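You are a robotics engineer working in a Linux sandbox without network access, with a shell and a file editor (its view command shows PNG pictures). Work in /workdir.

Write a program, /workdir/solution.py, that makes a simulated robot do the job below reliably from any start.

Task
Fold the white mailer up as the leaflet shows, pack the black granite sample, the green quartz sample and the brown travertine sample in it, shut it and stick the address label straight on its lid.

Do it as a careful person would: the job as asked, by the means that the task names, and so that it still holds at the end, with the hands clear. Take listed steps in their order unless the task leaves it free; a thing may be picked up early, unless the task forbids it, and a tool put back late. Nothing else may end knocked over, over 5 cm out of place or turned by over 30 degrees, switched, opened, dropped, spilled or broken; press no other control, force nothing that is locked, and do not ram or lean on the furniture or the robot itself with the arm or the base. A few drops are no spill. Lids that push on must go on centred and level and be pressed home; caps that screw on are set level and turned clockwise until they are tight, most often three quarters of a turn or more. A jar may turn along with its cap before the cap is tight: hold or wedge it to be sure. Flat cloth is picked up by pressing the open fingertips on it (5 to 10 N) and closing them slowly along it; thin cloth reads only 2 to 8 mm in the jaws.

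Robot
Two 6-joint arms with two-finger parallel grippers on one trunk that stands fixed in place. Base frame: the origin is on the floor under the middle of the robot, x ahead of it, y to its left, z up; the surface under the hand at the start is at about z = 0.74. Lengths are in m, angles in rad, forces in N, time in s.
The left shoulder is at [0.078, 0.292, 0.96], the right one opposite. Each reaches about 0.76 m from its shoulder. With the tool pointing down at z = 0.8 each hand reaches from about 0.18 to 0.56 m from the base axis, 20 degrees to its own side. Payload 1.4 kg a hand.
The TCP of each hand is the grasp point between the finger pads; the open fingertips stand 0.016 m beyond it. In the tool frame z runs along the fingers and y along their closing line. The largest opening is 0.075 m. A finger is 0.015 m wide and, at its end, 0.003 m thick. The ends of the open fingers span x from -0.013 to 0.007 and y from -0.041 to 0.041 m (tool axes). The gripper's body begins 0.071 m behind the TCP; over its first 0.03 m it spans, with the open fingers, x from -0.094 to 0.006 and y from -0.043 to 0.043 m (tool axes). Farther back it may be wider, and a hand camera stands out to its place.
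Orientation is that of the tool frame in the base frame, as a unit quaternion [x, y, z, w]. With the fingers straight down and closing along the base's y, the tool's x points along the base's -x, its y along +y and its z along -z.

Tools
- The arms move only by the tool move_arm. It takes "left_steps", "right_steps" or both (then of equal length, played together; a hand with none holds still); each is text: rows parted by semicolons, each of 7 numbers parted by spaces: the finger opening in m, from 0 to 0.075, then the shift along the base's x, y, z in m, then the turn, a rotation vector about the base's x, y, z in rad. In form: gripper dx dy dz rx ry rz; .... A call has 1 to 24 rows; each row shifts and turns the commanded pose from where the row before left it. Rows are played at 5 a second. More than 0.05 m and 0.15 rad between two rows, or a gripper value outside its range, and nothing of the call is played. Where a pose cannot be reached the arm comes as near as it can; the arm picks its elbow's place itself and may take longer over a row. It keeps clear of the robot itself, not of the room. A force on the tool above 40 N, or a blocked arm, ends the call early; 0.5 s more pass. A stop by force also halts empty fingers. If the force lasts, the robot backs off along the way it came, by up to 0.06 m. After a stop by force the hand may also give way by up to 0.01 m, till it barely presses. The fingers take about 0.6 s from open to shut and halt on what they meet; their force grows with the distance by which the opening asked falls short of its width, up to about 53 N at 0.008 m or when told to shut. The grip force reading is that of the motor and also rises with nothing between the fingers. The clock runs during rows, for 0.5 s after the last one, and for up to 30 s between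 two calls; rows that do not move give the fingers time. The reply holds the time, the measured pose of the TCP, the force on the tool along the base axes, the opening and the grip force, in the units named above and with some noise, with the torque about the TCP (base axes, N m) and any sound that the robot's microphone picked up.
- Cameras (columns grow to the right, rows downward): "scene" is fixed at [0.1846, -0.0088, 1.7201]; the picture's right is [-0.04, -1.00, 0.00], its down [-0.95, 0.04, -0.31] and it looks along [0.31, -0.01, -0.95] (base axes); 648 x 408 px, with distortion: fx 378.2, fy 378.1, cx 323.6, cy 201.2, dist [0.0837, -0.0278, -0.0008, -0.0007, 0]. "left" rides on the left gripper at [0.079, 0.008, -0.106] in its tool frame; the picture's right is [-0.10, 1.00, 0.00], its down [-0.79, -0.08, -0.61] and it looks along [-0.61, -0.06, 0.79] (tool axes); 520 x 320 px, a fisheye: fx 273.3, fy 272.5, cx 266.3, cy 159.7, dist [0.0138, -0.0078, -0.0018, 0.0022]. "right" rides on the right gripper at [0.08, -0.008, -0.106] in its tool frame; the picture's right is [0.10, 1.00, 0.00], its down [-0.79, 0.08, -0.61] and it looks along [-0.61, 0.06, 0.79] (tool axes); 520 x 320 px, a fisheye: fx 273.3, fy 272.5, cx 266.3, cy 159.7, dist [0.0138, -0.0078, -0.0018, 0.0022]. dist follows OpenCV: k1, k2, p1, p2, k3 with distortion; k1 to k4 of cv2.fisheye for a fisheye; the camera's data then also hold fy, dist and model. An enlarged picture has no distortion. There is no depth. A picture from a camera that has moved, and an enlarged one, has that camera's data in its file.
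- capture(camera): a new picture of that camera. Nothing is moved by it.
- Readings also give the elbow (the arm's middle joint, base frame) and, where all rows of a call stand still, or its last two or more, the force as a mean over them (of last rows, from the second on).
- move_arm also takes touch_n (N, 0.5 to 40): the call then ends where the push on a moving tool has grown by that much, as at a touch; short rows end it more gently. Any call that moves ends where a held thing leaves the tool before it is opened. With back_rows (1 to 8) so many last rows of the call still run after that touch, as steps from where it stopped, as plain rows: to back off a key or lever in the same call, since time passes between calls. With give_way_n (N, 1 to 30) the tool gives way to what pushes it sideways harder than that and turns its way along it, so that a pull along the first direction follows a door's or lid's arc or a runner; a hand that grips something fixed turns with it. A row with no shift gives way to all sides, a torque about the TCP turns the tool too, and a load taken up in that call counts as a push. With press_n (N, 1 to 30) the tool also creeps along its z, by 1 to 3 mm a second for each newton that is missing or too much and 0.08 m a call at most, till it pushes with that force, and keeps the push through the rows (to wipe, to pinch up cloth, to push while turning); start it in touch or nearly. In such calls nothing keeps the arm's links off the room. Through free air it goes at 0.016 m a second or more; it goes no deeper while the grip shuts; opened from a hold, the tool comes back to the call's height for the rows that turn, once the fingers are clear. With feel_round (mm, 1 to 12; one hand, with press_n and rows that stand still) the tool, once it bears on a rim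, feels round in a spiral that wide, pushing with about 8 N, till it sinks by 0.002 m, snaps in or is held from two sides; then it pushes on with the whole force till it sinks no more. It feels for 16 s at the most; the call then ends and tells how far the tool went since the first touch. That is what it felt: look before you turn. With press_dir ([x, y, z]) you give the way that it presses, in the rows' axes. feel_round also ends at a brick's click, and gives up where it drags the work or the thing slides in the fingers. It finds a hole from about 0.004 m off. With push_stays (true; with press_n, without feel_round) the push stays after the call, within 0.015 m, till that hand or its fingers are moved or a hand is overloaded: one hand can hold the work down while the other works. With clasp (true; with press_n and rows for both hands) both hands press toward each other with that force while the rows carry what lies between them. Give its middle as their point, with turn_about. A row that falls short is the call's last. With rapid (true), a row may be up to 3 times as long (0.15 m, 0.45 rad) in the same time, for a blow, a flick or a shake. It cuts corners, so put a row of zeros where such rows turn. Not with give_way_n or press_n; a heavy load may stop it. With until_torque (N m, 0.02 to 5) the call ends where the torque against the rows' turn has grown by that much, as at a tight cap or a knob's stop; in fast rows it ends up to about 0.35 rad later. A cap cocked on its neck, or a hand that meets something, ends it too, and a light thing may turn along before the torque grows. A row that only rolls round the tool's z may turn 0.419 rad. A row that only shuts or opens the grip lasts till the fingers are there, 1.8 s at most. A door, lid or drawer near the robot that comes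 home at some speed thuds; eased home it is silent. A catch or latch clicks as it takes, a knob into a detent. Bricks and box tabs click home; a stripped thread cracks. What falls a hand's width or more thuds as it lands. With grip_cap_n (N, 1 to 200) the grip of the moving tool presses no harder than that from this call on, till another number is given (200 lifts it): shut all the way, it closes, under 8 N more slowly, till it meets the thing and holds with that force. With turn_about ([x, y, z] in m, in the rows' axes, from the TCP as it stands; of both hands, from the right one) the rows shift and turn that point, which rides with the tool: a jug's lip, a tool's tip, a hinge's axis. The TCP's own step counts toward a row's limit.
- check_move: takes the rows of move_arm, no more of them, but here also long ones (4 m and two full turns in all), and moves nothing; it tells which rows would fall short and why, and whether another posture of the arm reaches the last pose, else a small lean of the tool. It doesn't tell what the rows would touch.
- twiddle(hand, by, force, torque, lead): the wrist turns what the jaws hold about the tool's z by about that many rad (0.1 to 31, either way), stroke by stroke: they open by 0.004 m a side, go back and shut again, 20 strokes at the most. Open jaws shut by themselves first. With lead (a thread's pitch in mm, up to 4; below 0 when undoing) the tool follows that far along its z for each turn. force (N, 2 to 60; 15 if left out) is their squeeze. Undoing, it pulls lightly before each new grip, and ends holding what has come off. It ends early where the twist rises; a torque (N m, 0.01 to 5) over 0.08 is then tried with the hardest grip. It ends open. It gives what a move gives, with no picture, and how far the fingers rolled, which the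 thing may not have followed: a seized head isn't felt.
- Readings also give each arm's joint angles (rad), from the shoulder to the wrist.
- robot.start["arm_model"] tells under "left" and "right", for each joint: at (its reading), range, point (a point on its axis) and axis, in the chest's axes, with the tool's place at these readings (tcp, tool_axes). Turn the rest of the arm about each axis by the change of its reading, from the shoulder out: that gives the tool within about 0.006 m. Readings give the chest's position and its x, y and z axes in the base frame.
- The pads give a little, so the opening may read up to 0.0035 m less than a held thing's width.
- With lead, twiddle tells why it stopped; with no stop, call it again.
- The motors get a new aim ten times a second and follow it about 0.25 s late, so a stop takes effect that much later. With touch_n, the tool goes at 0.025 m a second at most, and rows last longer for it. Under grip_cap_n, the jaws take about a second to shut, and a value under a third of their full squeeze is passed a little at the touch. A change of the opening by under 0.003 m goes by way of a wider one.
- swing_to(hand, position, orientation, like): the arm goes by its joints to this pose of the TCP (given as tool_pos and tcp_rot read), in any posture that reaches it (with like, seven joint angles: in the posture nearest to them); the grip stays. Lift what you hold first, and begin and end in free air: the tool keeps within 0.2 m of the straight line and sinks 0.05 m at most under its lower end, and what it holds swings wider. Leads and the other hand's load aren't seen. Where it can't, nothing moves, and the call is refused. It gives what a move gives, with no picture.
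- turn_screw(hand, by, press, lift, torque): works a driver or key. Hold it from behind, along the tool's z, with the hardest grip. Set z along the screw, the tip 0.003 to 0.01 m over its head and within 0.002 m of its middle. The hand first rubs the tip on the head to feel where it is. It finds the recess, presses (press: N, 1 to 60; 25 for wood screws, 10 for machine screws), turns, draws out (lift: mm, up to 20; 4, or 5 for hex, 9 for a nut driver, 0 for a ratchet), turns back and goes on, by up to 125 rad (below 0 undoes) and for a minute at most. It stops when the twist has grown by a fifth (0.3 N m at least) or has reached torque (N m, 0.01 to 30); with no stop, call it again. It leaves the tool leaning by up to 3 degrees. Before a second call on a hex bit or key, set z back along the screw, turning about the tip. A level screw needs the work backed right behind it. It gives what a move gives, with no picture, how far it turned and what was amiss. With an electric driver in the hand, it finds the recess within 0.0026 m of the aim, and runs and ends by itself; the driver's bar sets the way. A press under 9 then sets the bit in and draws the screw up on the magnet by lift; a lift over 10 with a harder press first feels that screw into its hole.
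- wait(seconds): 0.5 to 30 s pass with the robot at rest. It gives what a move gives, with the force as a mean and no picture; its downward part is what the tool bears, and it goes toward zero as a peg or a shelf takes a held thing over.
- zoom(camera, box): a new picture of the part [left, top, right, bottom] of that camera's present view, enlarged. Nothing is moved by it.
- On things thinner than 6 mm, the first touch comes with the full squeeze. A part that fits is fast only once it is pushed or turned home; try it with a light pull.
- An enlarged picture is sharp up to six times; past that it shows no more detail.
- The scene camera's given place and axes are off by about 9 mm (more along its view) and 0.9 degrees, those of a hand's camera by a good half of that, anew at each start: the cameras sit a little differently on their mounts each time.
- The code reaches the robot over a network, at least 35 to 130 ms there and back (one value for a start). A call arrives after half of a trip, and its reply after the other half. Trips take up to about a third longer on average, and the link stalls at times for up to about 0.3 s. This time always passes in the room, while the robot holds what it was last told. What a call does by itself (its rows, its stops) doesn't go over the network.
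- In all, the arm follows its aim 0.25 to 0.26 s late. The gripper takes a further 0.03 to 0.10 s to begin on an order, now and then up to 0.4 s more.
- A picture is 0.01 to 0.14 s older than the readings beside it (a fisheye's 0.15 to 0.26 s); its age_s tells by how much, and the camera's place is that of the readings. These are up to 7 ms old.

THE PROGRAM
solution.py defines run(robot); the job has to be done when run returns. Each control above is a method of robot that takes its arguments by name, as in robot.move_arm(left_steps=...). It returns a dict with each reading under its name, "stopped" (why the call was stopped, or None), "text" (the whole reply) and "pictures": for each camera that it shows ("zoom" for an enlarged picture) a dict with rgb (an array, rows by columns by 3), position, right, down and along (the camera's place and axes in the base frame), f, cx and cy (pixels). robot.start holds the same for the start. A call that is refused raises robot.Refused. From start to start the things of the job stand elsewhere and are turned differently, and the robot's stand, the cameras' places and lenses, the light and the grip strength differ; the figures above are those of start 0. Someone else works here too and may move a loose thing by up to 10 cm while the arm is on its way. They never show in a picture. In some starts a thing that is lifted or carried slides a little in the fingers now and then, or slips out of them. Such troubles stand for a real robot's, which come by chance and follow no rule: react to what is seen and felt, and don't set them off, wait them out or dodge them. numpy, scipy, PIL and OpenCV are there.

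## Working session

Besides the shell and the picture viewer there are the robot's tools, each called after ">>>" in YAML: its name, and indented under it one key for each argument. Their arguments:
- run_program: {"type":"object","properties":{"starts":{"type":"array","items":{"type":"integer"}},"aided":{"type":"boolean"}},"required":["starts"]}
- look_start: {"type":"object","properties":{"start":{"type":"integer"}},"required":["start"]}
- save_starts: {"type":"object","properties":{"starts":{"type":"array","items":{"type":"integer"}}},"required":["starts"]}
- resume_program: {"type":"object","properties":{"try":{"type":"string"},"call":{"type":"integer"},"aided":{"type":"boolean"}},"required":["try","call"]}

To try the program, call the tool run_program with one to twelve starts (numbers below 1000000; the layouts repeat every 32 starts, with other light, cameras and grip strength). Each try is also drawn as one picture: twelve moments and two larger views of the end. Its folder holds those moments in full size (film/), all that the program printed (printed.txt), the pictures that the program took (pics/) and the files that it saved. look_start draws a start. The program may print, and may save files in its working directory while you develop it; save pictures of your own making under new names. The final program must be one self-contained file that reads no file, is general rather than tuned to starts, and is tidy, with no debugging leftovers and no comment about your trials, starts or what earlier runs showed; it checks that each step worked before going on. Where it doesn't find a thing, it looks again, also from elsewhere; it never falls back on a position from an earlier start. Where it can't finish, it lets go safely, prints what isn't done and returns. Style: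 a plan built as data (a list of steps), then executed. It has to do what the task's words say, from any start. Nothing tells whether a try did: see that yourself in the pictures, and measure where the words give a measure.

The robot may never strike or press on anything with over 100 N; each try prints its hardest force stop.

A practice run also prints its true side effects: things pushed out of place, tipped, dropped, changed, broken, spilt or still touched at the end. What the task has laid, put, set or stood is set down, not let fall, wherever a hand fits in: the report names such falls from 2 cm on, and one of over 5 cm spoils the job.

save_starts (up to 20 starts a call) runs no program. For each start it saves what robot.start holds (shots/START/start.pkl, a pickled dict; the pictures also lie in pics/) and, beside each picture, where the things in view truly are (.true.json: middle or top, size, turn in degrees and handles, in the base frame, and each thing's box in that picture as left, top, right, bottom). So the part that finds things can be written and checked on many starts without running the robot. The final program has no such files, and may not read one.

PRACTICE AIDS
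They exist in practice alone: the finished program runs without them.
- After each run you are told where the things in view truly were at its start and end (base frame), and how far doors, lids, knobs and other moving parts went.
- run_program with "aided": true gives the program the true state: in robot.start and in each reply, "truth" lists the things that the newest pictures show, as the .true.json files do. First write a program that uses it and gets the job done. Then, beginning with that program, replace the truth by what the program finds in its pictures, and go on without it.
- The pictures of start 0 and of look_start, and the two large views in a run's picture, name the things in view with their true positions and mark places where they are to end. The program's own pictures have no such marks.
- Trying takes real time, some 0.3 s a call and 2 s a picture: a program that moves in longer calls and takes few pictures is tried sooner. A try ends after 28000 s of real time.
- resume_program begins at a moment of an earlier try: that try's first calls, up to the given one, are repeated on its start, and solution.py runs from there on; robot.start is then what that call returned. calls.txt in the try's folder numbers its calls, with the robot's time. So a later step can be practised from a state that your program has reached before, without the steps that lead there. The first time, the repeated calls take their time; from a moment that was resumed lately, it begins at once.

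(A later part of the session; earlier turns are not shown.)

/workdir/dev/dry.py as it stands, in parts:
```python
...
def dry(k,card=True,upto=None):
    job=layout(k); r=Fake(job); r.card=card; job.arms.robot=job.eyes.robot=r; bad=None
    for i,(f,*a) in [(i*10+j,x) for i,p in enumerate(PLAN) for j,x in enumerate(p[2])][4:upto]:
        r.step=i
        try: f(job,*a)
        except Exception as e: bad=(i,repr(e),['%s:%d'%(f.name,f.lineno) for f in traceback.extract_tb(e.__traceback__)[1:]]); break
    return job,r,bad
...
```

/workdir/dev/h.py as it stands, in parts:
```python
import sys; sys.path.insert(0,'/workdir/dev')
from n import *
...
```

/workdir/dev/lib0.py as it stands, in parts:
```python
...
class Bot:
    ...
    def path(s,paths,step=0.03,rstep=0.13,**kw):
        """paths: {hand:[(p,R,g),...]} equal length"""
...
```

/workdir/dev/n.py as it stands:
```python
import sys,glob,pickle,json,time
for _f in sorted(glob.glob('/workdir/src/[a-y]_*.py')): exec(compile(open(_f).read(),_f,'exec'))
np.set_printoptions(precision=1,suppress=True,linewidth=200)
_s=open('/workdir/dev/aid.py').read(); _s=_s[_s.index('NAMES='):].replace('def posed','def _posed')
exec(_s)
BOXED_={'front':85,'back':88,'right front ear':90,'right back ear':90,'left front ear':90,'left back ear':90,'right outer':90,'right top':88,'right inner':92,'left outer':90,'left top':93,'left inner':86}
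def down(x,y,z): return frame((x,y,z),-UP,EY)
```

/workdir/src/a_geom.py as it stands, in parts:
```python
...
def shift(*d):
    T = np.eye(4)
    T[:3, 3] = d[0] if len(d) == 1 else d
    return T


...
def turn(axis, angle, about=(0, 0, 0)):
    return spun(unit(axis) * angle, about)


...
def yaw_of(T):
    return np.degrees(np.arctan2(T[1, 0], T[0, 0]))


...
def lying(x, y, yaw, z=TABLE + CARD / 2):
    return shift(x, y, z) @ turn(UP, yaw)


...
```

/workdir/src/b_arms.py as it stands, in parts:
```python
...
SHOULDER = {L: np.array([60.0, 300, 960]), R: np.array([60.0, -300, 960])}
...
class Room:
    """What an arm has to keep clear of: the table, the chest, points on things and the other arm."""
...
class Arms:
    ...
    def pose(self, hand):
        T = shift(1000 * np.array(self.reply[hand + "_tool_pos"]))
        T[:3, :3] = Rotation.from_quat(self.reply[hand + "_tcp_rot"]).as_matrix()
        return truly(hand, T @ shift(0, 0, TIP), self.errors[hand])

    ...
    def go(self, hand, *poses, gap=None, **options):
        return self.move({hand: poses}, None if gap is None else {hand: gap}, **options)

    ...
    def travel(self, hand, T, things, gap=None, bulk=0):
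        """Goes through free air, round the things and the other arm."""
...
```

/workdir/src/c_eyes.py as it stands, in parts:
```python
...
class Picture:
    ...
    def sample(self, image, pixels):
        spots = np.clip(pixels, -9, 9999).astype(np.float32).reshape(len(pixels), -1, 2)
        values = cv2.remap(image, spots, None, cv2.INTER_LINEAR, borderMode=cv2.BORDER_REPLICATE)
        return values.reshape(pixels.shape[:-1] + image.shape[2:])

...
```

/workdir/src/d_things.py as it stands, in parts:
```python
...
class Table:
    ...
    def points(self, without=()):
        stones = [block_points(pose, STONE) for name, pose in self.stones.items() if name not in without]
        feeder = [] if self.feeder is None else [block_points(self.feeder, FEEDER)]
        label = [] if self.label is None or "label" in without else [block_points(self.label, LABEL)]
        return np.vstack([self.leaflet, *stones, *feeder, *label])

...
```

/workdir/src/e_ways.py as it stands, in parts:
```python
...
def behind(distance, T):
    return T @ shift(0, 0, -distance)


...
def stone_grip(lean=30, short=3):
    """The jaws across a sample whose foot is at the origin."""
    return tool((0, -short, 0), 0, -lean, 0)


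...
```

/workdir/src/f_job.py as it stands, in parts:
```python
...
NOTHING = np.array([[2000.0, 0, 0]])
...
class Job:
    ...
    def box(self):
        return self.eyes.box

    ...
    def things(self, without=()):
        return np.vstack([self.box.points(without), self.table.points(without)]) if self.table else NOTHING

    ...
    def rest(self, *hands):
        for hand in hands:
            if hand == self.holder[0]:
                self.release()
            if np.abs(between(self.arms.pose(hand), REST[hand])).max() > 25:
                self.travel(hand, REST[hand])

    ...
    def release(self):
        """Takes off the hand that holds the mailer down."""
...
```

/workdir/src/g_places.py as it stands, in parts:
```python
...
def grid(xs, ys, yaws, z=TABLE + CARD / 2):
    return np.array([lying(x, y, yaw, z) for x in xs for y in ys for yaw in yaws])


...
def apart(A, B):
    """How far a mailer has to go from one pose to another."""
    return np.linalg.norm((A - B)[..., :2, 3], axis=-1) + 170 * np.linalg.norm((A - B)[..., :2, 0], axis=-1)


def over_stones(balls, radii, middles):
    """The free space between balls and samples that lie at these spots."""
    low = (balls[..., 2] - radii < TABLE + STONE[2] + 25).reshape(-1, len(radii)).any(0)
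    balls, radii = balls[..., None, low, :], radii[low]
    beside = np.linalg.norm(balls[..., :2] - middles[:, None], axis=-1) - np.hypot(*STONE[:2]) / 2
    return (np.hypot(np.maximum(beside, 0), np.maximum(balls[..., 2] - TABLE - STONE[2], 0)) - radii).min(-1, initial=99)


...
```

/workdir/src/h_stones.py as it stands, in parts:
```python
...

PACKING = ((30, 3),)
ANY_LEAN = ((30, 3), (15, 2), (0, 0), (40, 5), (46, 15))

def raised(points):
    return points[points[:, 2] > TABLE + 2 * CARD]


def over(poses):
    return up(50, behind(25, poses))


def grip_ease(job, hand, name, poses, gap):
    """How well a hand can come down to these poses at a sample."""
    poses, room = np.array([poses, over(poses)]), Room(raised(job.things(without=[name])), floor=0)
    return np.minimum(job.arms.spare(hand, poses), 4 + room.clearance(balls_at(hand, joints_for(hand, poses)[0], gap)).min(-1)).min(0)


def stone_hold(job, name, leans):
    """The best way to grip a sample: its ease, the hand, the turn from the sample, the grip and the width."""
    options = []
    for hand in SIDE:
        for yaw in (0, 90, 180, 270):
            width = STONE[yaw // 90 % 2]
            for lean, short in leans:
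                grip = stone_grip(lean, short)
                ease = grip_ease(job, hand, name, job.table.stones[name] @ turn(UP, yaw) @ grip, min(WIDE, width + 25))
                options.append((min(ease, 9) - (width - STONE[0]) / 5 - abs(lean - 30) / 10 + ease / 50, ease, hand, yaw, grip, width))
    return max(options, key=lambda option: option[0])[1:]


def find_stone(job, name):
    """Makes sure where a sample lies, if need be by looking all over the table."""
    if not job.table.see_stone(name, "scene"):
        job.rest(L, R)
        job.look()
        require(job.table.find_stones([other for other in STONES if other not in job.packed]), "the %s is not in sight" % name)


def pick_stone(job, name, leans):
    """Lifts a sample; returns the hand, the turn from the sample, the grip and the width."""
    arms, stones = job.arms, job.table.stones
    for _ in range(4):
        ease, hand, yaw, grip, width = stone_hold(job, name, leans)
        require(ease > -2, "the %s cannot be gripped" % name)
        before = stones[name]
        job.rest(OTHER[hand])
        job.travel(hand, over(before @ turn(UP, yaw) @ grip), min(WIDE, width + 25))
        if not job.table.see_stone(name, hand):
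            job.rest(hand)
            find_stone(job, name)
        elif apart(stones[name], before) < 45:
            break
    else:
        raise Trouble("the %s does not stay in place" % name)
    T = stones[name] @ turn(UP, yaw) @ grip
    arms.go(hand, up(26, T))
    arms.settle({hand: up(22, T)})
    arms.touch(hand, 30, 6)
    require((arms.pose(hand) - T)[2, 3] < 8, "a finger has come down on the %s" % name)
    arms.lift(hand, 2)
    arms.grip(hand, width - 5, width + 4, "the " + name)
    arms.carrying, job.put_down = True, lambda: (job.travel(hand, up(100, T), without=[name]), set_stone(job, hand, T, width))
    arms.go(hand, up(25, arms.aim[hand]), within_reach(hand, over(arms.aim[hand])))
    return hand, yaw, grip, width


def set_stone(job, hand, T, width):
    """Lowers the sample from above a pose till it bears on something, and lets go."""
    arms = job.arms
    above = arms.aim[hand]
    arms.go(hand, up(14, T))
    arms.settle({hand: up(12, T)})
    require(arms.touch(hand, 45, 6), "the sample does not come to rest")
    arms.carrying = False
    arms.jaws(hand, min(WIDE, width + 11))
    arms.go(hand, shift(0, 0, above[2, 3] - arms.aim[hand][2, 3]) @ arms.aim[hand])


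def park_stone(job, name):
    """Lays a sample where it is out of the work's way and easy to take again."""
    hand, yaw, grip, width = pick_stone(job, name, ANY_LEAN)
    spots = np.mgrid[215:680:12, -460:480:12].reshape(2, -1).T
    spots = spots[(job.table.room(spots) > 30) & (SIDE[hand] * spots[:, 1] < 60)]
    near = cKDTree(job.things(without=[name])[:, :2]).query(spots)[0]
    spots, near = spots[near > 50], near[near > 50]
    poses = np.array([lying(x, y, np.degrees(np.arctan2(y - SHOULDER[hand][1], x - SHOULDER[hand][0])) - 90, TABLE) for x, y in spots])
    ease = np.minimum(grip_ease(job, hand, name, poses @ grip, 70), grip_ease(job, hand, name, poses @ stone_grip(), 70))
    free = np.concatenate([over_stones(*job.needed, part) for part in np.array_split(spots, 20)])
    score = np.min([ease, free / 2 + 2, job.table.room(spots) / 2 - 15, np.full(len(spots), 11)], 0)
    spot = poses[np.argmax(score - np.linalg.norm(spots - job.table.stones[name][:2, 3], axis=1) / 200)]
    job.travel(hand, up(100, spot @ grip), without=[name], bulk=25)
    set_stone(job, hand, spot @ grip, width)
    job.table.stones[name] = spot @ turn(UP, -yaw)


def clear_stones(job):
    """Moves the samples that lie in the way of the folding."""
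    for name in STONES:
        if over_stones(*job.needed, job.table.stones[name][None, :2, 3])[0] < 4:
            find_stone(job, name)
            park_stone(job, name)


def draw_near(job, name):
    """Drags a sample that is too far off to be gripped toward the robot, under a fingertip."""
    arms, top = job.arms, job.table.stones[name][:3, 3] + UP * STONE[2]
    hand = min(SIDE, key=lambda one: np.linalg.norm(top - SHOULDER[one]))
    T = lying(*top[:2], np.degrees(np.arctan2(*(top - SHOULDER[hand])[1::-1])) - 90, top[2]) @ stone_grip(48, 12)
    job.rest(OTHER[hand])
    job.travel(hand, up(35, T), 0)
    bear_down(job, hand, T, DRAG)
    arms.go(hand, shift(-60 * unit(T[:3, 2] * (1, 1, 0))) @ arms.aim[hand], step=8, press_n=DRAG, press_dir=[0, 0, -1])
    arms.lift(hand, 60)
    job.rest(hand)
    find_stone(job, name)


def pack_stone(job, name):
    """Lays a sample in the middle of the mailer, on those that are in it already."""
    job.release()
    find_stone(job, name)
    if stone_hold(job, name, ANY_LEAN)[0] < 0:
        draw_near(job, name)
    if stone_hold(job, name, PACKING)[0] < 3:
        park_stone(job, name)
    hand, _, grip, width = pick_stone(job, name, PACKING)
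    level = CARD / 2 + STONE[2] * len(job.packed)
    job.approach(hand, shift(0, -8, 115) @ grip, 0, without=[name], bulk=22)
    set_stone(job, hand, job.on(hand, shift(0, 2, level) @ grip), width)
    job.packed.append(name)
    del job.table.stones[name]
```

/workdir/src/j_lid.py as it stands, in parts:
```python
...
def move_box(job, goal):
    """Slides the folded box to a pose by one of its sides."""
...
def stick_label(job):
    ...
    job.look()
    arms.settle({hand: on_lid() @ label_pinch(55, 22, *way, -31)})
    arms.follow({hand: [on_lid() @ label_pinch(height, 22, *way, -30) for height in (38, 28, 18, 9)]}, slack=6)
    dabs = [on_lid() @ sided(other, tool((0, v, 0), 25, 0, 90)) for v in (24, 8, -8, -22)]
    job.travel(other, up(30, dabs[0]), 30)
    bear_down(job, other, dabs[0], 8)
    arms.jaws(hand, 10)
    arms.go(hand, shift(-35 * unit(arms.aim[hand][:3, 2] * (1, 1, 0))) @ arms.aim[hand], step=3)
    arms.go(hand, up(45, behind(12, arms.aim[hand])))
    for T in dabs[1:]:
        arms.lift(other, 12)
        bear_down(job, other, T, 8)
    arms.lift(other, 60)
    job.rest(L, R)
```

```bash
cd /workdir; python3 - <<'E'
def sub(f,a,b):
    s=open(f).read(); assert s.count(a)==1,(f,a,s.count(a)); open(f,'w').write(s.replace(a,b))
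f='src/h_stones.py'
sub(f,'ANY_LEAN = ((30, 3), (15, 2), (0, 0), (40, 5), (46, 15))','ANY_LEAN = ((30, 3), (15, 2), (0, 0), (-15, 0), (40, 5), (46, 15))')
sub(f,'''def grip_ease(job, hand, name, poses, gap):
    """How well a hand can come down to these poses at a sample."""
    poses, room = np.array([poses, over(poses)]), Room(raised(job.things(without=[name])), floor=0)
''','''def grip_ease(job, box, hand, name, poses, gap):
    """How well a hand can come down to these poses at a sample, beside a mailer."""
    poses, room = np.array([poses, over(poses)]), Room(raised(np.vstack([box.points(), job.table.points([name])])), floor=0)
''')
sub(f,'''def stone_hold(job, name, leans):
    """The best way to grip a sample: its ease, the hand, the turn from the sample, the grip and the width."""
    options = []
    for hand in SIDE:
        for yaw in (0, 90, 180, 270):
            width = STONE[yaw // 90 % 2]
            for lean, short in leans:
                grip = stone_grip(lean, short)
                ease = grip_ease(job, hand, name, job.table.stones[name] @ turn(UP, yaw) @ grip, min(WIDE, width + 25))
                options.append((min(ease, 9) - (width - STONE[0]) / 5 - abs(lean - 30) / 10 + ease / 50, ease, hand, yaw, grip, width))
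    return max(options, key=lambda option: option[0])[1:]
''','''def stone_hold(job, name, leans, box=None):
    """The best way to grip a sample: its ease, the hand, the turn from the sample, the grip and the width."""
    ways = [(yaw, stone_grip(*lean), STONE[yaw // 90 % 2], abs(lean[0] - 30) / 10) for yaw in (0, 90, 180, 270) for lean in leans]
    poses = np.array([job.table.stones[name] @ turn(UP, yaw) @ grip for yaw, grip, _, _ in ways])
    options = [(min(ease, 9) + ease / 50 - (width - STONE[0]) / 5 - cost, ease, hand, yaw, grip, width) for hand in SIDE
               for ease, (yaw, grip, width, cost) in zip(grip_ease(job, box or job.box, hand, name, poses, 72), ways)]
    return max(options, key=lambda option: option[0])[1:]
''')
sub(f,'''    ease = np.minimum(grip_ease(job, hand, name, poses @ grip, 70), grip_ease(job, hand, name, poses @ stone_grip(), 70))
''','''    ease = np.minimum(grip_ease(job, job.box, hand, name, poses @ grip, 72),
                      grip_ease(job, BOXED.at(job.places["sides"]), hand, name, poses @ stone_grip(), 72))
''')
sub(f,'''    """Moves the samples that lie in the way of the folding."""
    for name in STONES:
        if over_stones(*job.needed, job.table.stones[name][None, :2, 3])[0] < 4:
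''','''    """Moves the samples that lie in the way of the folding, or that the folded mailer would stand before."""
    for name in STONES:
        now, later = (stone_hold(job, name, ANY_LEAN, box)[0] for box in (job.box, BOXED.at(job.places["sides"])))
        if now > -2 and (later < min(now, 4) or over_stones(*job.needed, job.table.stones[name][None, :2, 3])[0] < 4):
''')
sub(f,'''    if stone_hold(job, name, ANY_LEAN)[0] < 0:
        draw_near(job, name)
''','''    if stone_hold(job, name, ANY_LEAN)[0] < 0:
        make_way(job, name)
''')
sub(f,'''def pack_stone(job, name):''','''def make_way(job, name):
    """Gets at a sample that cannot be gripped: moves the box if that is in the way, else the sample."""
    tree = cKDTree(job.table.points())
    places = [place for place in grid((390, 425), np.arange(-120, 121, 30), [-90]) if tree.query(BOXED.at(place).points())[0].min() > 35]
    scores = [min(stone_hold(job, name, ANY_LEAN, BOXED.at(place))[0], 8) - apart(place, job.box.pose) / 100 for place in places]
    if scores and max(scores) > 0:
        move_box(job, places[np.argmax(scores)])
    else:
        draw_near(job, name)


def pack_stone(job, name):''')
sub(f,'''    job.release()
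    find_stone(job, name)
''','''    job.release()
    job.places["sides"] = job.box.pose
    find_stone(job, name)
''')
sub('src/j_lid.py','''    arms.go(hand, up(45, behind(12, arms.aim[hand])))
''','''    arms.go(hand, up(45, behind(12, arms.aim[hand])))
    job.rest(hand)
''')
E
cd dev; (python3 dry.py n 0 1 2 3 4 5 6 7 > /tmp/d1.txt 2>&1 &  python3 dry.py n 8 9 10 11 12 13 14 15 > /tmp/d2.txt 2>&1; wait); cat /tmp/d1.txt /tmp/d2.txt | grep -v '^   103' | cut -c1-260
```

```text
== 0 r l calls 334 t 679 cpu 16 
   32 parkstone:93tL=spare2 setstone:77L=spare2
   41 foldear:190tL=spare-1 foldear:190L=spare-1 foldear:193L=spare2
   61 getunder:88L=thing4 getunder:90L=thing1
== 1 l r calls 224 t 486 cpu 12 (90, "Trouble('the brown travertine sample cannot be gripped')", ['pack_stone:140', 'park_stone:82', 'pick_stone:45', 'require:11'])
   50 raiseside:242R=arm11
   90 drawnear:113tL=spare-2 beardown:12L=spare-2 beardown:13L=spare-2 beardown:14L=spare-2,thing3 beardown:15L=spare-2,thing3 drawnear:115L=spare2,thing3
== 2 r l calls 360 t 720 cpu 24 
   34 setdown:166R=thing6
   41 foldear:194L=thing6
== 3 r r calls 322 t 670 cpu 20 
   50 raiseside:242R=arm11
   110 sticklabel:136tL=spare3
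== 4 l l calls 359 t 721 cpu 26 
   34 setdown:166L=spare2
== 5 l l calls 363 t 722 cpu 21 
   32 parkstone:93tL=spare-1 setstone:72L=spare2 setstone:77L=spare-1 pickstone:48tL=spare3
== 6 l l calls 361 t 730 cpu 24 
   34 setdown:166L=spare2
   41 foldear:194L=thing5 foldear:195L=thing2
   51 lockside:290R=thing4 lockside:291R=thing4
== 7 r l calls 360 t 719 cpu 22 
   32 parkstone:93tL=spare-2 setstone:72L=spare1 setstone:77L=spare-2 pickstone:48tL=spare0
   61 getunder:88L=thing4 getunder:90L=thing2
== 8 l l calls 361 t 721 cpu 21 
   32 parkstone:93tL=spare-3 setstone:72L=spare0 setstone:77L=spare-3
   33 slideonce:35tL=spare-0
== 9 r l calls 328 t 674 cpu 20 
== 10 r l calls 361 t 713 cpu 24 
   32 setstone:77L=spare2
   61 getunder:85L=thing6 getunder:86L=thing6 getunder:88L=thing2 getunder:90L=thing3
== 11 l l calls 350 t 712 cpu 19 
== 12 l r calls 322 t 672 cpu 22 
   50 raiseside:242R=arm11
   110 sticklabel:136tL=spare3
== 13 r l calls 349 t 710 cpu 24 
   32 setstone:72L=spare-27 setstone:73L=spare-27 setstone:74L=spare-27 setstone:76L=spare-27 setstone:77L=spare-33 pickstone:48tL=spare-17
   34 setdown:162R=thing4 setdown:166R=thing5
== 14 r r calls 20 t 25 cpu 2 (32, "Trouble('the left hand cannot take a pose')", ['clear_stones:104', 'park_stone:93', 'travel:42', 'travel:261'])
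== 15 r l calls 398 t 785 cpu 22 
   41 foldear:194L=thing5
```

```bash
cd /workdir/dev; cat > /tmp/t.py <<'E'
import sys; sys.path.insert(0,'/workdir/dev')
from dry import *
src=inspect.getsource(N.park_stone).replace('    job.travel(hand, up(100','    i=np.argmax(score - np.linalg.norm(spots - job.table.stones[name][:2, 3], axis=1) / 200); print(name[:5],hand,yaw,f1(job.table.stones[name][:2,3]),"lean",np.round(np.degrees(np.arccos(-grip[2,2]))*np.sign(grip[1,2])),"->",spots[i],"ease %.0f free %.0f room %.0f"%(ease[i],free[i],job.table.room(spots)[i]),(score>0).sum(),(free>-4).sum(),(ease>0).sum(),len(spots))\n    job.travel(hand, up(100')
exec(src,N.__dict__)
for k in map(int,sys.argv[1:]):
    job,r,bad=dry(k,False,upto=6); print(k,bad,job.table.low,job.table.high,{n:f1([*p[:2,3],yaw_of(p)]) for n,p in job.places.items()},f1(job.box.pose[:2,3]))
E
python3 /tmp/t.py 13 5 7 > /tmp/a & python3 /tmp/t.py 14 8 0 > /tmp/b; wait; cat /tmp/a /tmp/b
```

```text
black left 180 (264 340) lean -15.0 -> [515 428] ease -33 free 16 room 41 0 64 0 92
green left 0 (357 400) lean 30.0 -> [599 404] ease 25 free 38 room 65 41 50 64 123
13 None [ 214.9 -251. ] [928.9 469. ] {'start': '(330 60 -84)', 'twist': '(20 0 0)', 'topple': '(325 45 4)', 'sides': '(360 150 -90)'} (384 168)
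black left 0 (329 248) lean 15.0 -> [599 272] ease 4 free 14 room 49 11 77 42 187
green left 0 (413 254) lean 30.0 -> [659 200] ease 7 free 82 room 121 12 29 83 184
brown left 180 (574 156) lean 30.0 -> [611 128] ease 15 free 26 room 193 24 47 95 202
5 None [ 219.7 -399.3] [924.7 320.7] {'start': '(370 -60 -90)', 'twist': '(20 0 0)', 'topple': '(310 15 16)', 'sides': '(375 45 -90)'} (399 -21)
black left 180 (289 298) lean 15.0 -> [599 296] ease 4 free 14 room 72 7 57 25 114
green left 180 (442 315) lean 30.0 -> [647 212] ease 14 free 24 room 156 12 12 61 125
brown left 90 (559 231) lean 30.0 -> [395 308] ease 14 free -2 room 60 4 4 63 133
7 None [ 218.1 -352.4] [926.1 367.6] {'start': '(390 30 -96)', 'twist': '(20 0 0)', 'topple': '(325 0 -8)', 'sides': '(375 105 -90)'} (386 14)
black left 180 (375 166) lean 30.0 -> [635 272] ease 10 free 18 room 46 17 35 51 107
green left 0 (505 262) lean 30.0 -> [647 116] ease 3 free 22 room 202 6 24 71 149
14 (32, "Trouble('the left hand cannot take a pose')", ['clear_stones:104', 'park_stone:15', 'travel:42', 'travel:261']) [ 318.6 -402. ] [1023.6  318. ] {'start': '(465 -46 -112)', 'twist': '(20 0 0)', 'topple': '(415 -60 -16)', 'sides': '(405 75 -90)'} (465 -46)
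black left 0 (306 256) lean 15.0 -> [587 272] ease 10 free 8 room 50 4 16 38 92
brown left 0 (462 224) lean 30.0 -> [671 272] ease 5 free 89 room 50 6 11 59 177
8 None [ 221.9 -395.4] [923.9 321.6] {'start': '(370 -60 -90)', 'twist': '(20 0 0)', 'topple': '(385 30 12)', 'sides': '(390 75 -85)'} (353 -57)
black left 180 (384 251) lean 30.0 -> [659 248] ease 10 free 14 room 85 23 23 35 35
green left 180 (552 275) lean 30.0 -> [455 272] ease 22 free -2 room 61 4 4 56 57
0 None [ 382.2 -396.2] [1036.2  332.8] {'start': '(411 -19 -103)', 'twist': '(20 0 0)', 'topple': '(340 -30 -16)', 'sides': '(435 60 -90)'} (411 -19)
```

```bash
cd /workdir; python3 - <<'E'
s=open('src/h_stones.py').read()
a=s.index('def stone_hold'); b=s.index('def find_stone')
s=s[:a]+'''def stone_hold(job, name, ways, box=None):
    """The best of some ways (hand, lean, shortfall) to grip a sample: its ease, the hand, the turn from the sample, the grip and the width."""
    options = []
    for hand in {way[0] for way in ways}:
        grips = [(yaw, stone_grip(*way[1:]), STONE[yaw // 90 % 2], abs(way[1] - 30) / 10) for yaw in (0, 90, 180, 270) for way in ways if way[0] == hand]
        poses = np.array([job.table.stones[name] @ turn(UP, yaw) @ grip for yaw, grip, _, _ in grips])
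        options += [(min(ease, 9) + ease / 50 - (width - STONE[0]) / 5 - cost, ease, hand, yaw, grip, width)
                    for ease, (yaw, grip, width, cost) in zip(grip_ease(job, box or job.box, hand, name, poses, 72), grips)]
    return max(options, key=lambda option: option[0])[1:]


'''+s[b:]
s=s.replace('''PACKING = ((30, 3),)
ANY_LEAN = ((30, 3), (15, 2), (0, 0), (-15, 0), (40, 5), (46, 15))''','''PACKING = [(hand, 30, 3) for hand in SIDE]
ANY_WAY = [(hand, *lean) for hand in SIDE for lean in ((30, 3), (15, 2), (0, 0), (-15, 0), (40, 5), (46, 15))]''')
s=s.replace('ANY_LEAN','ANY_WAY').replace('def pick_stone(job, name, leans)','def pick_stone(job, name, ways)').replace('stone_hold(job, name, leans)','stone_hold(job, name, ways)')
a=s.index('def park_stone'); b=s.index('def draw_near')
s=s[:a]+'''def parking(job, name):
    """Where a sample would be out of the work's way and easy to take again: how good that is, the way to grip it, and the spot."""
    spots = np.mgrid[215:680:12, -460:480:12].reshape(2, -1).T
    spots = spots[job.table.room(spots) > 30]
    spots = spots[cKDTree(job.things(without=[name])[:, :2]).query(spots)[0] > 50]
    free = np.concatenate([over_stones(*job.needed, part) for part in np.array_split(spots, 40)])
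    merit = np.minimum(np.minimum(free / 2 + 2, job.table.room(spots) / 2 - 13), 11)
    far = np.linalg.norm(spots - job.table.stones[name][:2, 3], axis=1)
    options = [(-99, None, None)]
    for way in ANY_WAY:
        ease, hand, _, grip, _ = stone_hold(job, name, [way])
        if ease > -2:
            poses = np.array([lying(*spot, np.degrees(np.arctan2(*(spot - SHOULDER[hand][:2])[::-1])) - 90, TABLE) for spot in spots])
            now = np.minimum(ease, grip_ease(job, job.box, hand, name, poses @ grip, 72))
            later = grip_ease(job, BOXED.at(job.places["sides"]), hand, name, poses @ stone_grip(), 72)
            scores = np.min([now, later, merit], 0) + 5 * np.minimum(now, 0) - far / 200 - abs(way[1] - 30) / 30
            options.append((scores.max(), way, poses[scores.argmax()]))
    return max(options, key=lambda option: option[0])


def park_stone(job, name, least):
    """Lays a sample elsewhere, if there is a spot that is good enough."""
    score, way, spot = parking(job, name)
    if score > least:
        hand, yaw, grip, width = pick_stone(job, name, [way])
        job.travel(hand, up(100, spot @ grip), without=[name], bulk=25)
        set_stone(job, hand, spot @ grip, width)
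        job.table.stones[name] = spot @ turn(UP, -yaw)


def clear_stones(job):
    """Moves the samples that lie in the way of the folding, or that the folded mailer would stand before."""
    for name in STONES:
        if over_stones(*job.needed, job.table.stones[name][None, :2, 3])[0] < 4:
            park_stone(job, name, -20)
        elif stone_hold(job, name, ANY_WAY, BOXED.at(job.places["sides"]))[0] < 3:
            park_stone(job, name, 1)


'''+s[b:]
s=s.replace('''        park_stone(job, name)
    hand, _, grip''','''        job.needed = NOTHING[None][0], np.zeros(1)
        park_stone(job, name, 0)
    hand, _, grip''').replace('NOTHING[None][0]','NOTHING')
open('src/h_stones.py','w').write(s)
E
sed -n 95,150p src/h_stones.py; cd dev; (python3 dry.py n 0 1 2 3 4 5 6 7 > /tmp/d1.txt 2>&1 &  python3 dry.py n 8 9 10 11 12 13 14 15 > /tmp/d2.txt 2>&1; wait); cat /tmp/d1.txt /tmp/d2.txt | grep -v '^   103' | cut -c1-260
```

```text
            now = np.minimum(ease, grip_ease(job, job.box, hand, name, poses @ grip, 72))
            later = grip_ease(job, BOXED.at(job.places["sides"]), hand, name, poses @ stone_grip(), 72)
            scores = np.min([now, later, merit], 0) + 5 * np.minimum(now, 0) - far / 200 - abs(way[1] - 30) / 30
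            options.append((scores.max(), way, poses[scores.argmax()]))
    return max(options, key=lambda option: option[0])


def park_stone(job, name, least):
    """Lays a sample elsewhere, if there is a spot that is good enough."""
    score, way, spot = parking(job, name)
    if score > least:
        hand, yaw, grip, width = pick_stone(job, name, [way])
        job.travel(hand, up(100, spot @ grip), without=[name], bulk=25)
        set_stone(job, hand, spot @ grip, width)
        job.table.stones[name] = spot @ turn(UP, -yaw)


def clear_stones(job):
    """Moves the samples that lie in the way of the folding, or that the folded mailer would stand before."""
    for name in STONES:
        if over_stones(*job.needed, job.table.stones[name][None, :2, 3])[0] < 4:
            park_stone(job, name, -20)
        elif stone_hold(job, name, ANY_WAY, BOXED.at(job.places["sides"]))[0] < 3:
            park_stone(job, name, 1)


def draw_near(job, name):
    """Drags a sample that is too far off to be gripped toward the robot, under a fingertip."""
    arms, top = job.arms, job.table.stones[name][:3, 3] + UP * STONE[2]
    hand = min(SIDE, key=lambda one: np.linalg.norm(top - SHOULDER[one]))
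    T = lying(*top[:2], np.degrees(np.arctan2(*(top - SHOULDER[hand])[1::-1])) - 90, top[2]) @ stone_grip(48, 12)
    job.rest(OTHER[hand])
    job.travel(hand, up(35, T), 0)
    bear_down(job, hand, T, DRAG)
    arms.go(hand, shift(-60 * unit(T[:3, 2] * (1, 1, 0))) @ arms.aim[hand], step=8, press_n=DRAG, press_dir=[0, 0, -1])
    arms.lift(hand, 60)
    job.rest(hand)
    find_stone(job, name)


def make_way(job, name):
    """Gets at a sample that cannot be gripped: moves the box if that is in the way, else the sample."""
    tree = cKDTree(job.table.points())
    places = [place for place in grid((390, 425), np.arange(-120, 121, 30), [-90]) if tree.query(BOXED.at(place).points())[0].min() > 35]
    scores = [min(stone_hold(job, name, ANY_WAY, BOXED.at(place))[0], 8) - apart(place, job.box.pose) / 100 for place in places]
    if scores and max(scores) > 0:
        move_box(job, places[np.argmax(scores)])
    else:
        draw_near(job, name)


def pack_stone(job, name):
    """Lays a sample in the middle of the mailer, on those that are in it already."""
    job.release()
    job.places["sides"] = job.box.pose
    find_stone(job, name)
== 0 r l calls 334 t 679 cpu 17 
   32 parkstone:107tL=spare2 setstone:79L=spare2
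   41 foldear:190tL=spare-1 foldear:190L=spare-1 foldear:193L=spare2
   61 getunder:88L=thing4 getunder:90L=thing1
== 1 l r calls 224 t 486 cpu 12 (90, "Trouble('the brown travertine sample cannot be gripped')", ['pack_stone:156', 'pick_stone:47', 'require:11'])
   50 raiseside:242R=arm11
   90 drawnear:127tL=spare-2 beardown:12L=spare-2 beardown:13L=spare-2 beardown:14L=spare-2,thing3 beardown:15L=spare-2,thing3 drawnear:129L=spare2,thing3
== 2 r l calls 360 t 723 cpu 27 
   34 setdown:166R=thing6
== 3 r r calls 322 t 671 cpu 22 
   50 raiseside:242R=arm11
   110 sticklabel:136tL=spare3
== 4 l l calls 359 t 721 cpu 27 
   34 setdown:166L=spare2
== 5 l l calls 367 t 743 cpu 29 
== 6 l l calls 364 t 742 cpu 30 
   34 setdown:166L=spare2
   41 foldear:194L=thing5 foldear:195L=thing2
   51 lockside:290R=thing4 lockside:291R=thing4
== 7 r l calls 363 t 732 cpu 23 
== 8 l l calls 366 t 746 cpu 25 
== 9 r l calls 328 t 674 cpu 19 
== 10 r l calls 361 t 713 cpu 25 
   32 pickstone:61L=chest-2 pickstone:63L=chest-2 pickstone:64L=chest-2
== 11 l l calls 350 t 712 cpu 20 
== 12 l r calls 322 t 672 cpu 21 
   50 raiseside:242R=arm11
   110 sticklabel:136tL=spare3
== 13 r l calls 349 t 712 cpu 28 
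   32 pickstone:59L=chest-1 pickstone:60L=chest-1 pickstone:61L=chest-3 pickstone:63L=chest-3 pickstone:64L=chest-3 pickstone:66L=chest-1
   34 setdown:162R=thing4 setdown:166R=thing5
== 14 r r calls 20 t 25 cpu 3 (32, "Trouble('the left hand cannot take a pose')", ['clear_stones:116', 'park_stone:107', 'travel:42', 'travel:261'])
== 15 r l calls 398 t 785 cpu 25 
   41 foldear:194L=thing5
```

```bash
cd /workdir; python3 - <<'E'
def sub(f,a,b):
    s=open(f).read(); assert s.count(a)==1,(f,a,s.count(a)); open(f,'w').write(s.replace(a,b))
f='src/h_stones.py'
sub(f,'job.travel(hand, up(100, spot @ grip), without','job.travel(hand, over(spot @ grip), without')
sub(f,'job.travel(hand, up(100, T), without','job.travel(hand, over(T), without')
sub(f,'arms.go(hand, shift(0, 0, above[2, 3] - arms.aim[hand][2, 3]) @ arms.aim[hand])','arms.go(hand, up(24, arms.aim[hand]), above)')
sub(f,'for hand in {way[0] for way in ways}:','for hand in sorted({way[0] for way in ways}):')
E
cd dev; (python3 dry.py n 14 > /tmp/d1.txt 2>&1 &  python3 dry.py c 3 > /tmp/d2.txt 2>&1; wait); cat /tmp/d1.txt /tmp/d2.txt | cut -c1-600; cat ../solution.py
```

```text
== 14 r l calls 349 t 699 cpu 20 
   32 setstone:74L=spare2 setstone:75L=spare2 setstone:76L=spare3 setstone:78L=spare3 setstone:79L=spare2
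   80 pickstone:59L=spare2 pickstone:60L=spare2 pickstone:61L=spare3 pickstone:63L=spare3 pickstone:64L=spare3 pickstone:66L=spare2 setstone:74L=spare2 setstone:75L=spare2 setstone:76L=spare3 setstone:78L=spare3 setstone:79L=spare2
   103 tucklid:91L=arm6 tucklid:91R=arm6 tucklid:92L=arm12 tucklid:92R=arm12
== 3 r r calls 323 t 671 cpu 27 
   34 beardown:14L=base0 beardown:15L=base0 getunder:88R=RI3 getunder:90R=RI0
   40 beardown:14R=base0 beardown:15R=base0 foldear:195L=LFE0
   41 foldear:195L=LBE0
   42 beardown:14L=base0 beardown:15L=base0 foldear:195R=RFE0
   43 foldear:195R=RBE0
   50 getunder:88R=RI3 getunder:90R=RI0 raiseside:242R=arm11
   51 bracewalls:262L=LFE4 bracewalls:265L=LFE2 bracewalls:266L=LFE3 bracewalls:271R=RBE1 bracewalls:273R=RBE1 bracewalls:274L=LBE0 bracewalls:275L=LBE0 bracewalls:276R=RBE0 bracewalls:277R=RFE4 lockside:292R=RI0 lockside:294R=RFE1 lockside:296R=RFE1 lockside:297R=RBE0 lockside:298R=RBE0 lockside:299R=RBE0 lockside:300R=RBE0 lockside:304R=RO0 lockside:305R=RO0 lockside:306L=LFE3
   60 spreadears:226L=LBE0
   61 getunder:88L=LI3 getunder:90L=LI0 getunder:91L=LW0
   62 lockside:292L=LI0 lockside:294L=lid4 lockside:296L=lid4 lockside:297L=LBE0 lockside:298L=LFE4 lockside:299L=LBE4 lockside:300L=LBE4 lockside:304L=LO0 lockside:305L=LO0 lockside:306R=RW5
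   70 packstone:148L=lid5 setstone:78L=base0
   100 movebox:17R=RO0 movebox:18R=RO0 movebox:19R=lid0 movebox:20R=lid0
   101 creaseflap:42R=flap0 creaseflap:43R=flap0 creaseflap:46R=flap1
   102 startwings:66L=LW0 startwings:66R=RW0 startwings:69L=flap0 startwings:69R=flap0 startwings:71L=flap4 startwings:71R=flap0
   103 tucklid:83L=LW4 tucklid:86L=lid0 tucklid:87R=flap0 tucklid:88R=flap3 tucklid:91L=arm6,lid0 tucklid:91R=arm6,flap0 tucklid:92L=arm12,lid0 tucklid:92R=arm12,flap0 tucklid:93L=lid0 tucklid:94R=flap0 tucklid:96L=lid0 tucklid:97L=lid0 tucklid:98L=lid0 tucklid:100L=lid0
   110 sticklabel:136tL=spare3 beardown:14L=lid0 beardown:15L=lid0 sticklabel:138R=lid2 sticklabel:139R=front2
import sys; sys.path.insert(0,'/workdir/dev')
from h import *
run=runner(PLAN,tries=2)
```

>>> run_program:
  starts: [0,1,2,3,4,6,7,10,12,13]
  aided: true

```text
start 0: the program ran to its end; ended at 472 s after 261 calls; force stops 0; side effects: sample box right back ear is still touched; sample box right inner is still touched; sample box left front ear is still touched; picture: runs/094_start0/film.png
truly, at the start (base frame, m): white mailer middle [0.411, -0.019, 0.741], turned -103.0 degrees; black granite sample middle [0.384, 0.251, 0.748], turned 6.0 degrees; white mailer inside top [0.415, -0.02, 0.743], turned -103.0 degrees; green quartz sample middle [0.552, 0.275, 0.748], turned 57.0 degrees; brown travertine sample middle [0.618, 0.158, 0.748], turned -125.0 degrees; address label middle [0.633, -0.259, 0.8], turned -121.0 degrees; white mailer right front ear middle [0.301, -0.101, 0.741], turned to -0.0 degrees (shut 90.0, open 0.0); white mailer right outer wall middle [0.385, -0.137, 0.741], turned to -0.0 degrees (shut 90.0, open 0.0); white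 mailer right wall top middle [0.376, -0.177, 0.741], turned to 0.0 degrees (shut 90.0, open 0.0); white mailer front wall middle [0.322, 0.001, 0.741], turned to -0.0 degrees (shut 90.0, open 0.0); white mailer right inner wall middle [0.368, -0.216, 0.741], turned to 0.0 degrees (shut 90.0, open 0.0); white mailer right back ear middle [0.477, -0.14, 0.741], turned to 0.0 degrees (shut 90.0, open 0.0); white mailer back wall middle [0.501, -0.039, 0.741], turned to -0.0 degrees (shut 90.0, open 0.0); white mailer left front ear middle [0.346, 0.102, 0.741], turned to -0.0 degrees (shut 90.0, open 0.0); white mailer left outer wall middle [0.438, 0.099, 0.741], turned to -0.0 degrees (shut 90.0, open 0.0); white mailer right lid wing middle [0.566, -0.156, 0.741], turned to 0.0 degrees (shut 90.0, open 0.0)
truly, at the end (base frame, m): white mailer middle [0.405, -0.084, 0.741], turned -95.0 degrees; black granite sample middle [0.384, 0.251, 0.748], turned 6.0 degrees; white mailer inside top [0.409, -0.084, 0.743], turned -95.0 degrees; green quartz sample middle [0.552, 0.275, 0.748], turned 57.0 degrees; brown travertine sample middle [0.618, 0.158, 0.748], turned -125.0 degrees; address label middle [0.633, -0.259, 0.8], turned -121.0 degrees; white mailer left back ear middle [0.453, -0.005, 0.783], turned to 81.1 degrees (shut 90.0, open 0.0); white mailer right back ear middle [0.441, -0.181, 0.782], turned to 57.3 degrees (shut 90.0, open 0.0); white mailer left front ear middle [0.384, -0.001, 0.776], turned to 88.3 degrees (shut 90.0, open 0.0); white mailer right inner wall middle [0.394, -0.203, 0.801], turned to 49.0 degrees (shut 90.0, open 0.0); white mailer left outer wall middle [0.416, 0.036, 0.742], turned to 0.0 degrees (shut 90.0, open 0.0);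 white mailer right lid wing middle [0.484, -0.192, 0.863], turned to -1.3 degrees (shut 90.0, open 0.0); white mailer right outer wall middle [0.394, -0.201, 0.757], turned to 25.2 degrees (shut 90.0, open 0.0); white mailer right wall top middle [0.391, -0.234, 0.777], turned to 71.5 degrees (shut 90.0, open 0.0); white mailer right front ear middle [0.37, -0.162, 0.776], turned to 88.1 degrees (shut 90.0, open 0.0); white mailer left wall top middle [0.42, 0.077, 0.742], turned to 0.7 degrees (shut 90.0, open 0.0)
truly, parts that move: white mailer right front ear turns from 90 (shut) to 0 (open) degrees: -0 at the start, -1 to 140.5 on the way, 88.1 at the end; white mailer right outer wall turns from 90 (shut) to 0 (open) degrees: -0 at the start, -5.4 to 91.3 on the way, 25.2 at the end; white mailer right wall top turns from 90 (shut) to 0 (open) degrees: 0 at the start, -11.3 to 71.5 on the way, 71.5 at the end; white mailer front wall turns from 90 (shut) to 0 (open) degrees: -0 at the start, -0.4 to 131.1 on the way, 92.6 at the end; white mailer right inner wall turns from 90 (shut) to 0 (open) degrees: 0 at the start, -12.5 to 114.8 on the way, 49 at the end; white mailer right back ear turns from 90 (shut) to 0 (open) degrees: 0 at the start, -1.3 to 139.2 on the way, 57.3 at the end; white mailer back wall turns from 90 (shut) to 0 (open) degrees: -0 at the start, -0.8 to 126.7 on the way, 69.2 at the end; white mailer left front ear turns from 90 (shut) to 0 (open) degrees: -0 at the start, -0 to 139.4 on the way, 88.3 at the end

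start 1: the program ran to its end; ended at 543 s after 301 calls; force stops 1, the hardest at 46 N; side effects: sample box left back ear is still touched; sample box left front ear is still touched; picture: runs/094_start1/film.png
truly, at the start (base frame, m): white mailer middle [0.44, -0.08, 0.741], turned -91.0 degrees; black granite sample middle [0.38, 0.201, 0.748], turned -114.0 degrees; white mailer inside top [0.444, -0.08, 0.743], turned -91.0 degrees; green quartz sample middle [0.598, 0.092, 0.748], turned 153.0 degrees; brown travertine sample middle [0.731, 0.086, 0.748], turned -79.0 degrees; address label middle [0.581, -0.359, 0.8], turned -109.0 degrees; white mailer right front ear middle [0.348, -0.182, 0.741], turned to -0.0 degrees (shut 90.0, open 0.0); white mailer right outer wall middle [0.438, -0.201, 0.741], turned to -0.0 degrees (shut 90.0, open 0.0); white mailer front wall middle [0.349, -0.078, 0.741], turned to -0.0 degrees (shut 90.0, open 0.0); white mailer right wall top middle [0.437, -0.242, 0.741], turned to 0.0 degrees (shut 90.0, open 0.0); white mailer right inner wall middle [0.436, -0.282, 0.741], turned to 0.0 degrees (shut 90.0, open 0.0); white mailer left front ear middle [0.352, 0.026, 0.741], turned to -0.0 degrees (shut 90.0, open 0.0); white mailer left inner wall middle [0.444, 0.122, 0.741], turned to 0.0 degrees (shut 90.0, open 0.0); white mailer right back ear middle [0.528, -0.186, 0.741], turned to 0.0 degrees (shut 90.0, open 0.0); white mailer left wall top middle [0.443, 0.082, 0.741], turned to 0.0 degrees (shut 90.0, open 0.0); white mailer left outer wall middle [0.442, 0.041, 0.741], turned to -0.0 degrees (shut 90.0, open 0.0)
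truly, at the end (base frame, m): white mailer middle [0.431, -0.041, 0.742], turned -92.0 degrees; black granite sample middle [0.625, 0.218, 0.748], turned -99.0 degrees; white mailer inside top [0.435, -0.041, 0.744], turned -92.0 degrees; green quartz sample middle [0.614, 0.094, 0.748], turned 167.0 degrees; brown travertine sample middle [0.731, 0.086, 0.748], turned -79.0 degrees; address label middle [0.581, -0.359, 0.8], turned -109.0 degrees; white mailer left back ear middle [0.463, 0.039, 0.777], turned to 90.5 degrees (shut 90.0, open 0.0); white mailer left front ear middle [0.402, 0.04, 0.778], turned to 92.2 degrees (shut 90.0, open 0.0); white mailer left outer wall middle [0.434, 0.08, 0.742], turned to 0.7 degrees (shut 90.0, open 0.0); white mailer back wall middle [0.484, -0.042, 0.78], turned to 90.8 degrees (shut 90.0, open 0.0); white mailer left wall top middle [0.436, 0.121, 0.742], turned to 0.5 degrees (shut 90.0, open 0.0); white mailer left lid wing middle [0.487, 0.059, 0.868], turned to -0.7 degrees (shut 90.0, open 0.0); white mailer front wall middle [0.376, -0.039, 0.779], turned to 88.3 degrees (shut 90.0, open 0.0); white mailer lid middle [0.484, -0.041, 0.87], turned to -0.8 degrees (shut 90.0, open 0.0); white mailer left inner wall middle [0.437, 0.161, 0.742], turned to 0.5 degrees (shut 90.0, open 0.0); white mailer right back ear middle [0.458, -0.122, 0.779], turned to 86.9 degrees (shut 90.0, open 0.0)
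truly, parts that move: white mailer right front ear turns from 90 (shut) to 0 (open) degrees: -0 at the start, -0 to 139.7 on the way, 84.5 at the end; white mailer right outer wall turns from 90 (shut) to 0 (open) degrees: -0 at the start, -0 to 91.8 on the way, 47.4 at the end; white mailer front wall turns from 90 (shut) to 0 (open) degrees: -0 at the start, -0 to 132.3 on the way, 88.3 at the end; white mailer right wall top turns from 90 (shut) to 0 (open) degrees: 0 at the start, 0 to 68.2 on the way, 35 at the end; white mailer right inner wall turns from 90 (shut) to 0 (open) degrees: 0 at the start, 0 to 25.8 on the way, 10.3 at the end; white mailer left front ear turns from 90 (shut) to 0 (open) degrees: -0 at the start, -1 to 139.2 on the way, 92.2 at the end; white mailer left inner wall turns from 90 (shut) to 0 (open) degrees: 0 at the start, -11.9 to 11.3 on the way, 0.5 at the end; white mailer right back ear turns from 90 (shut) to 0 (open) degrees: 0 at the start, 0 to 140.1 on the way, 86.9 at the end

start 2: the program ran to its end; ended at 17 s after 14 calls; force stops 0; side effects: none; picture: runs/094_start2/film.png
truly, at the start (base frame, m): white mailer middle [0.311, 0.075, 0.741], turned -110.0 degrees; black granite sample middle [0.271, 0.343, 0.748], turned -167.0 degrees; white mailer inside top [0.315, 0.074, 0.743], turned -110.0 degrees; green quartz sample middle [0.495, 0.332, 0.748], turned -171.0 degrees; brown travertine sample middle [0.365, 0.357, 0.748], turned 14.0 degrees; address label middle [0.493, -0.184, 0.8], turned -110.0 degrees; white mailer right outer wall middle [0.27, -0.038, 0.741], turned to -0.0 degrees (shut 90.0, open 0.0); white mailer right wall top middle [0.256, -0.077, 0.741],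 turned to 0.0 degrees (shut 90.0, open 0.0); white mailer right front ear middle [0.191, 0.009, 0.741], turned to -0.0 degrees (shut 90.0, open 0.0); white mailer right back ear middle [0.36, -0.053, 0.741], turned to 0.0 degrees (shut 90.0, open 0.0); white mailer right inner wall middle [0.242, -0.114, 0.741], turned to 0.0 degrees (shut 90.0, open 0.0); white mailer left inner wall middle [0.381, 0.265, 0.741], turned to 0.0 degrees (shut 90.0, open 0.0); white mailer front wall middle [0.226, 0.107, 0.741], turned to -0.0 degrees (shut 90.0, open 0.0); white mailer left wall top middle [0.367, 0.227, 0.741], turned to 0.0 degrees (shut 90.0, open 0.0); white mailer back wall middle [0.397, 0.044, 0.741], turned to -0.0 degrees (shut 90.0, open 0.0); white mailer left outer wall middle [0.353, 0.189, 0.741], turned to -0.0 degrees (shut 90.0, open 0.0)
truly, at the end (base frame, m): white mailer middle [0.311, 0.075, 0.741], turned -110.0 degrees; black granite sample middle [0.271, 0.343, 0.748], turned -167.0 degrees; white mailer inside top [0.315, 0.074, 0.743], turned -110.0 degrees; green quartz sample middle [0.495, 0.332, 0.748], turned -171.0 degrees; brown travertine sample middle [0.365, 0.357, 0.748], turned 14.0 degrees; address label middle [0.493, -0.184, 0.8], turned -110.0 degrees; white mailer left inner wall middle [0.381, 0.265, 0.741], turned to 0.0 degrees (shut 90.0, open 0.0); white mailer left wall top middle [0.367, 0.227, 0.741], turned to 0.0 degrees (shut 90.0, open 0.0); white mailer left front ear middle [0.263, 0.204, 0.741], turned to -0.0 degrees (shut 90.0, open 0.0); white mailer left outer wall middle [0.353, 0.189, 0.741], turned to -0.0 degrees (shut 90.0, open 0.0); white mailer left back ear middle [0.432, 0.142, 0.741], turned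 to 0.0 degrees (shut 90.0, open 0.0); white mailer right inner wall middle [0.242, -0.114, 0.741], turned to 0.0 degrees (shut 90.0, open 0.0); white mailer front wall middle [0.226, 0.107, 0.741], turned to -0.0 degrees (shut 90.0, open 0.0); label feeder middle [0.526, -0.196, 0.77], turned -110.0 degrees; white mailer right wall top middle [0.256, -0.077, 0.741], turned to 0.0 degrees (shut 90.0, open 0.0); white mailer right back ear middle [0.36, -0.053, 0.741], turned to 0.0 degrees (shut 90.0, open 0.0)
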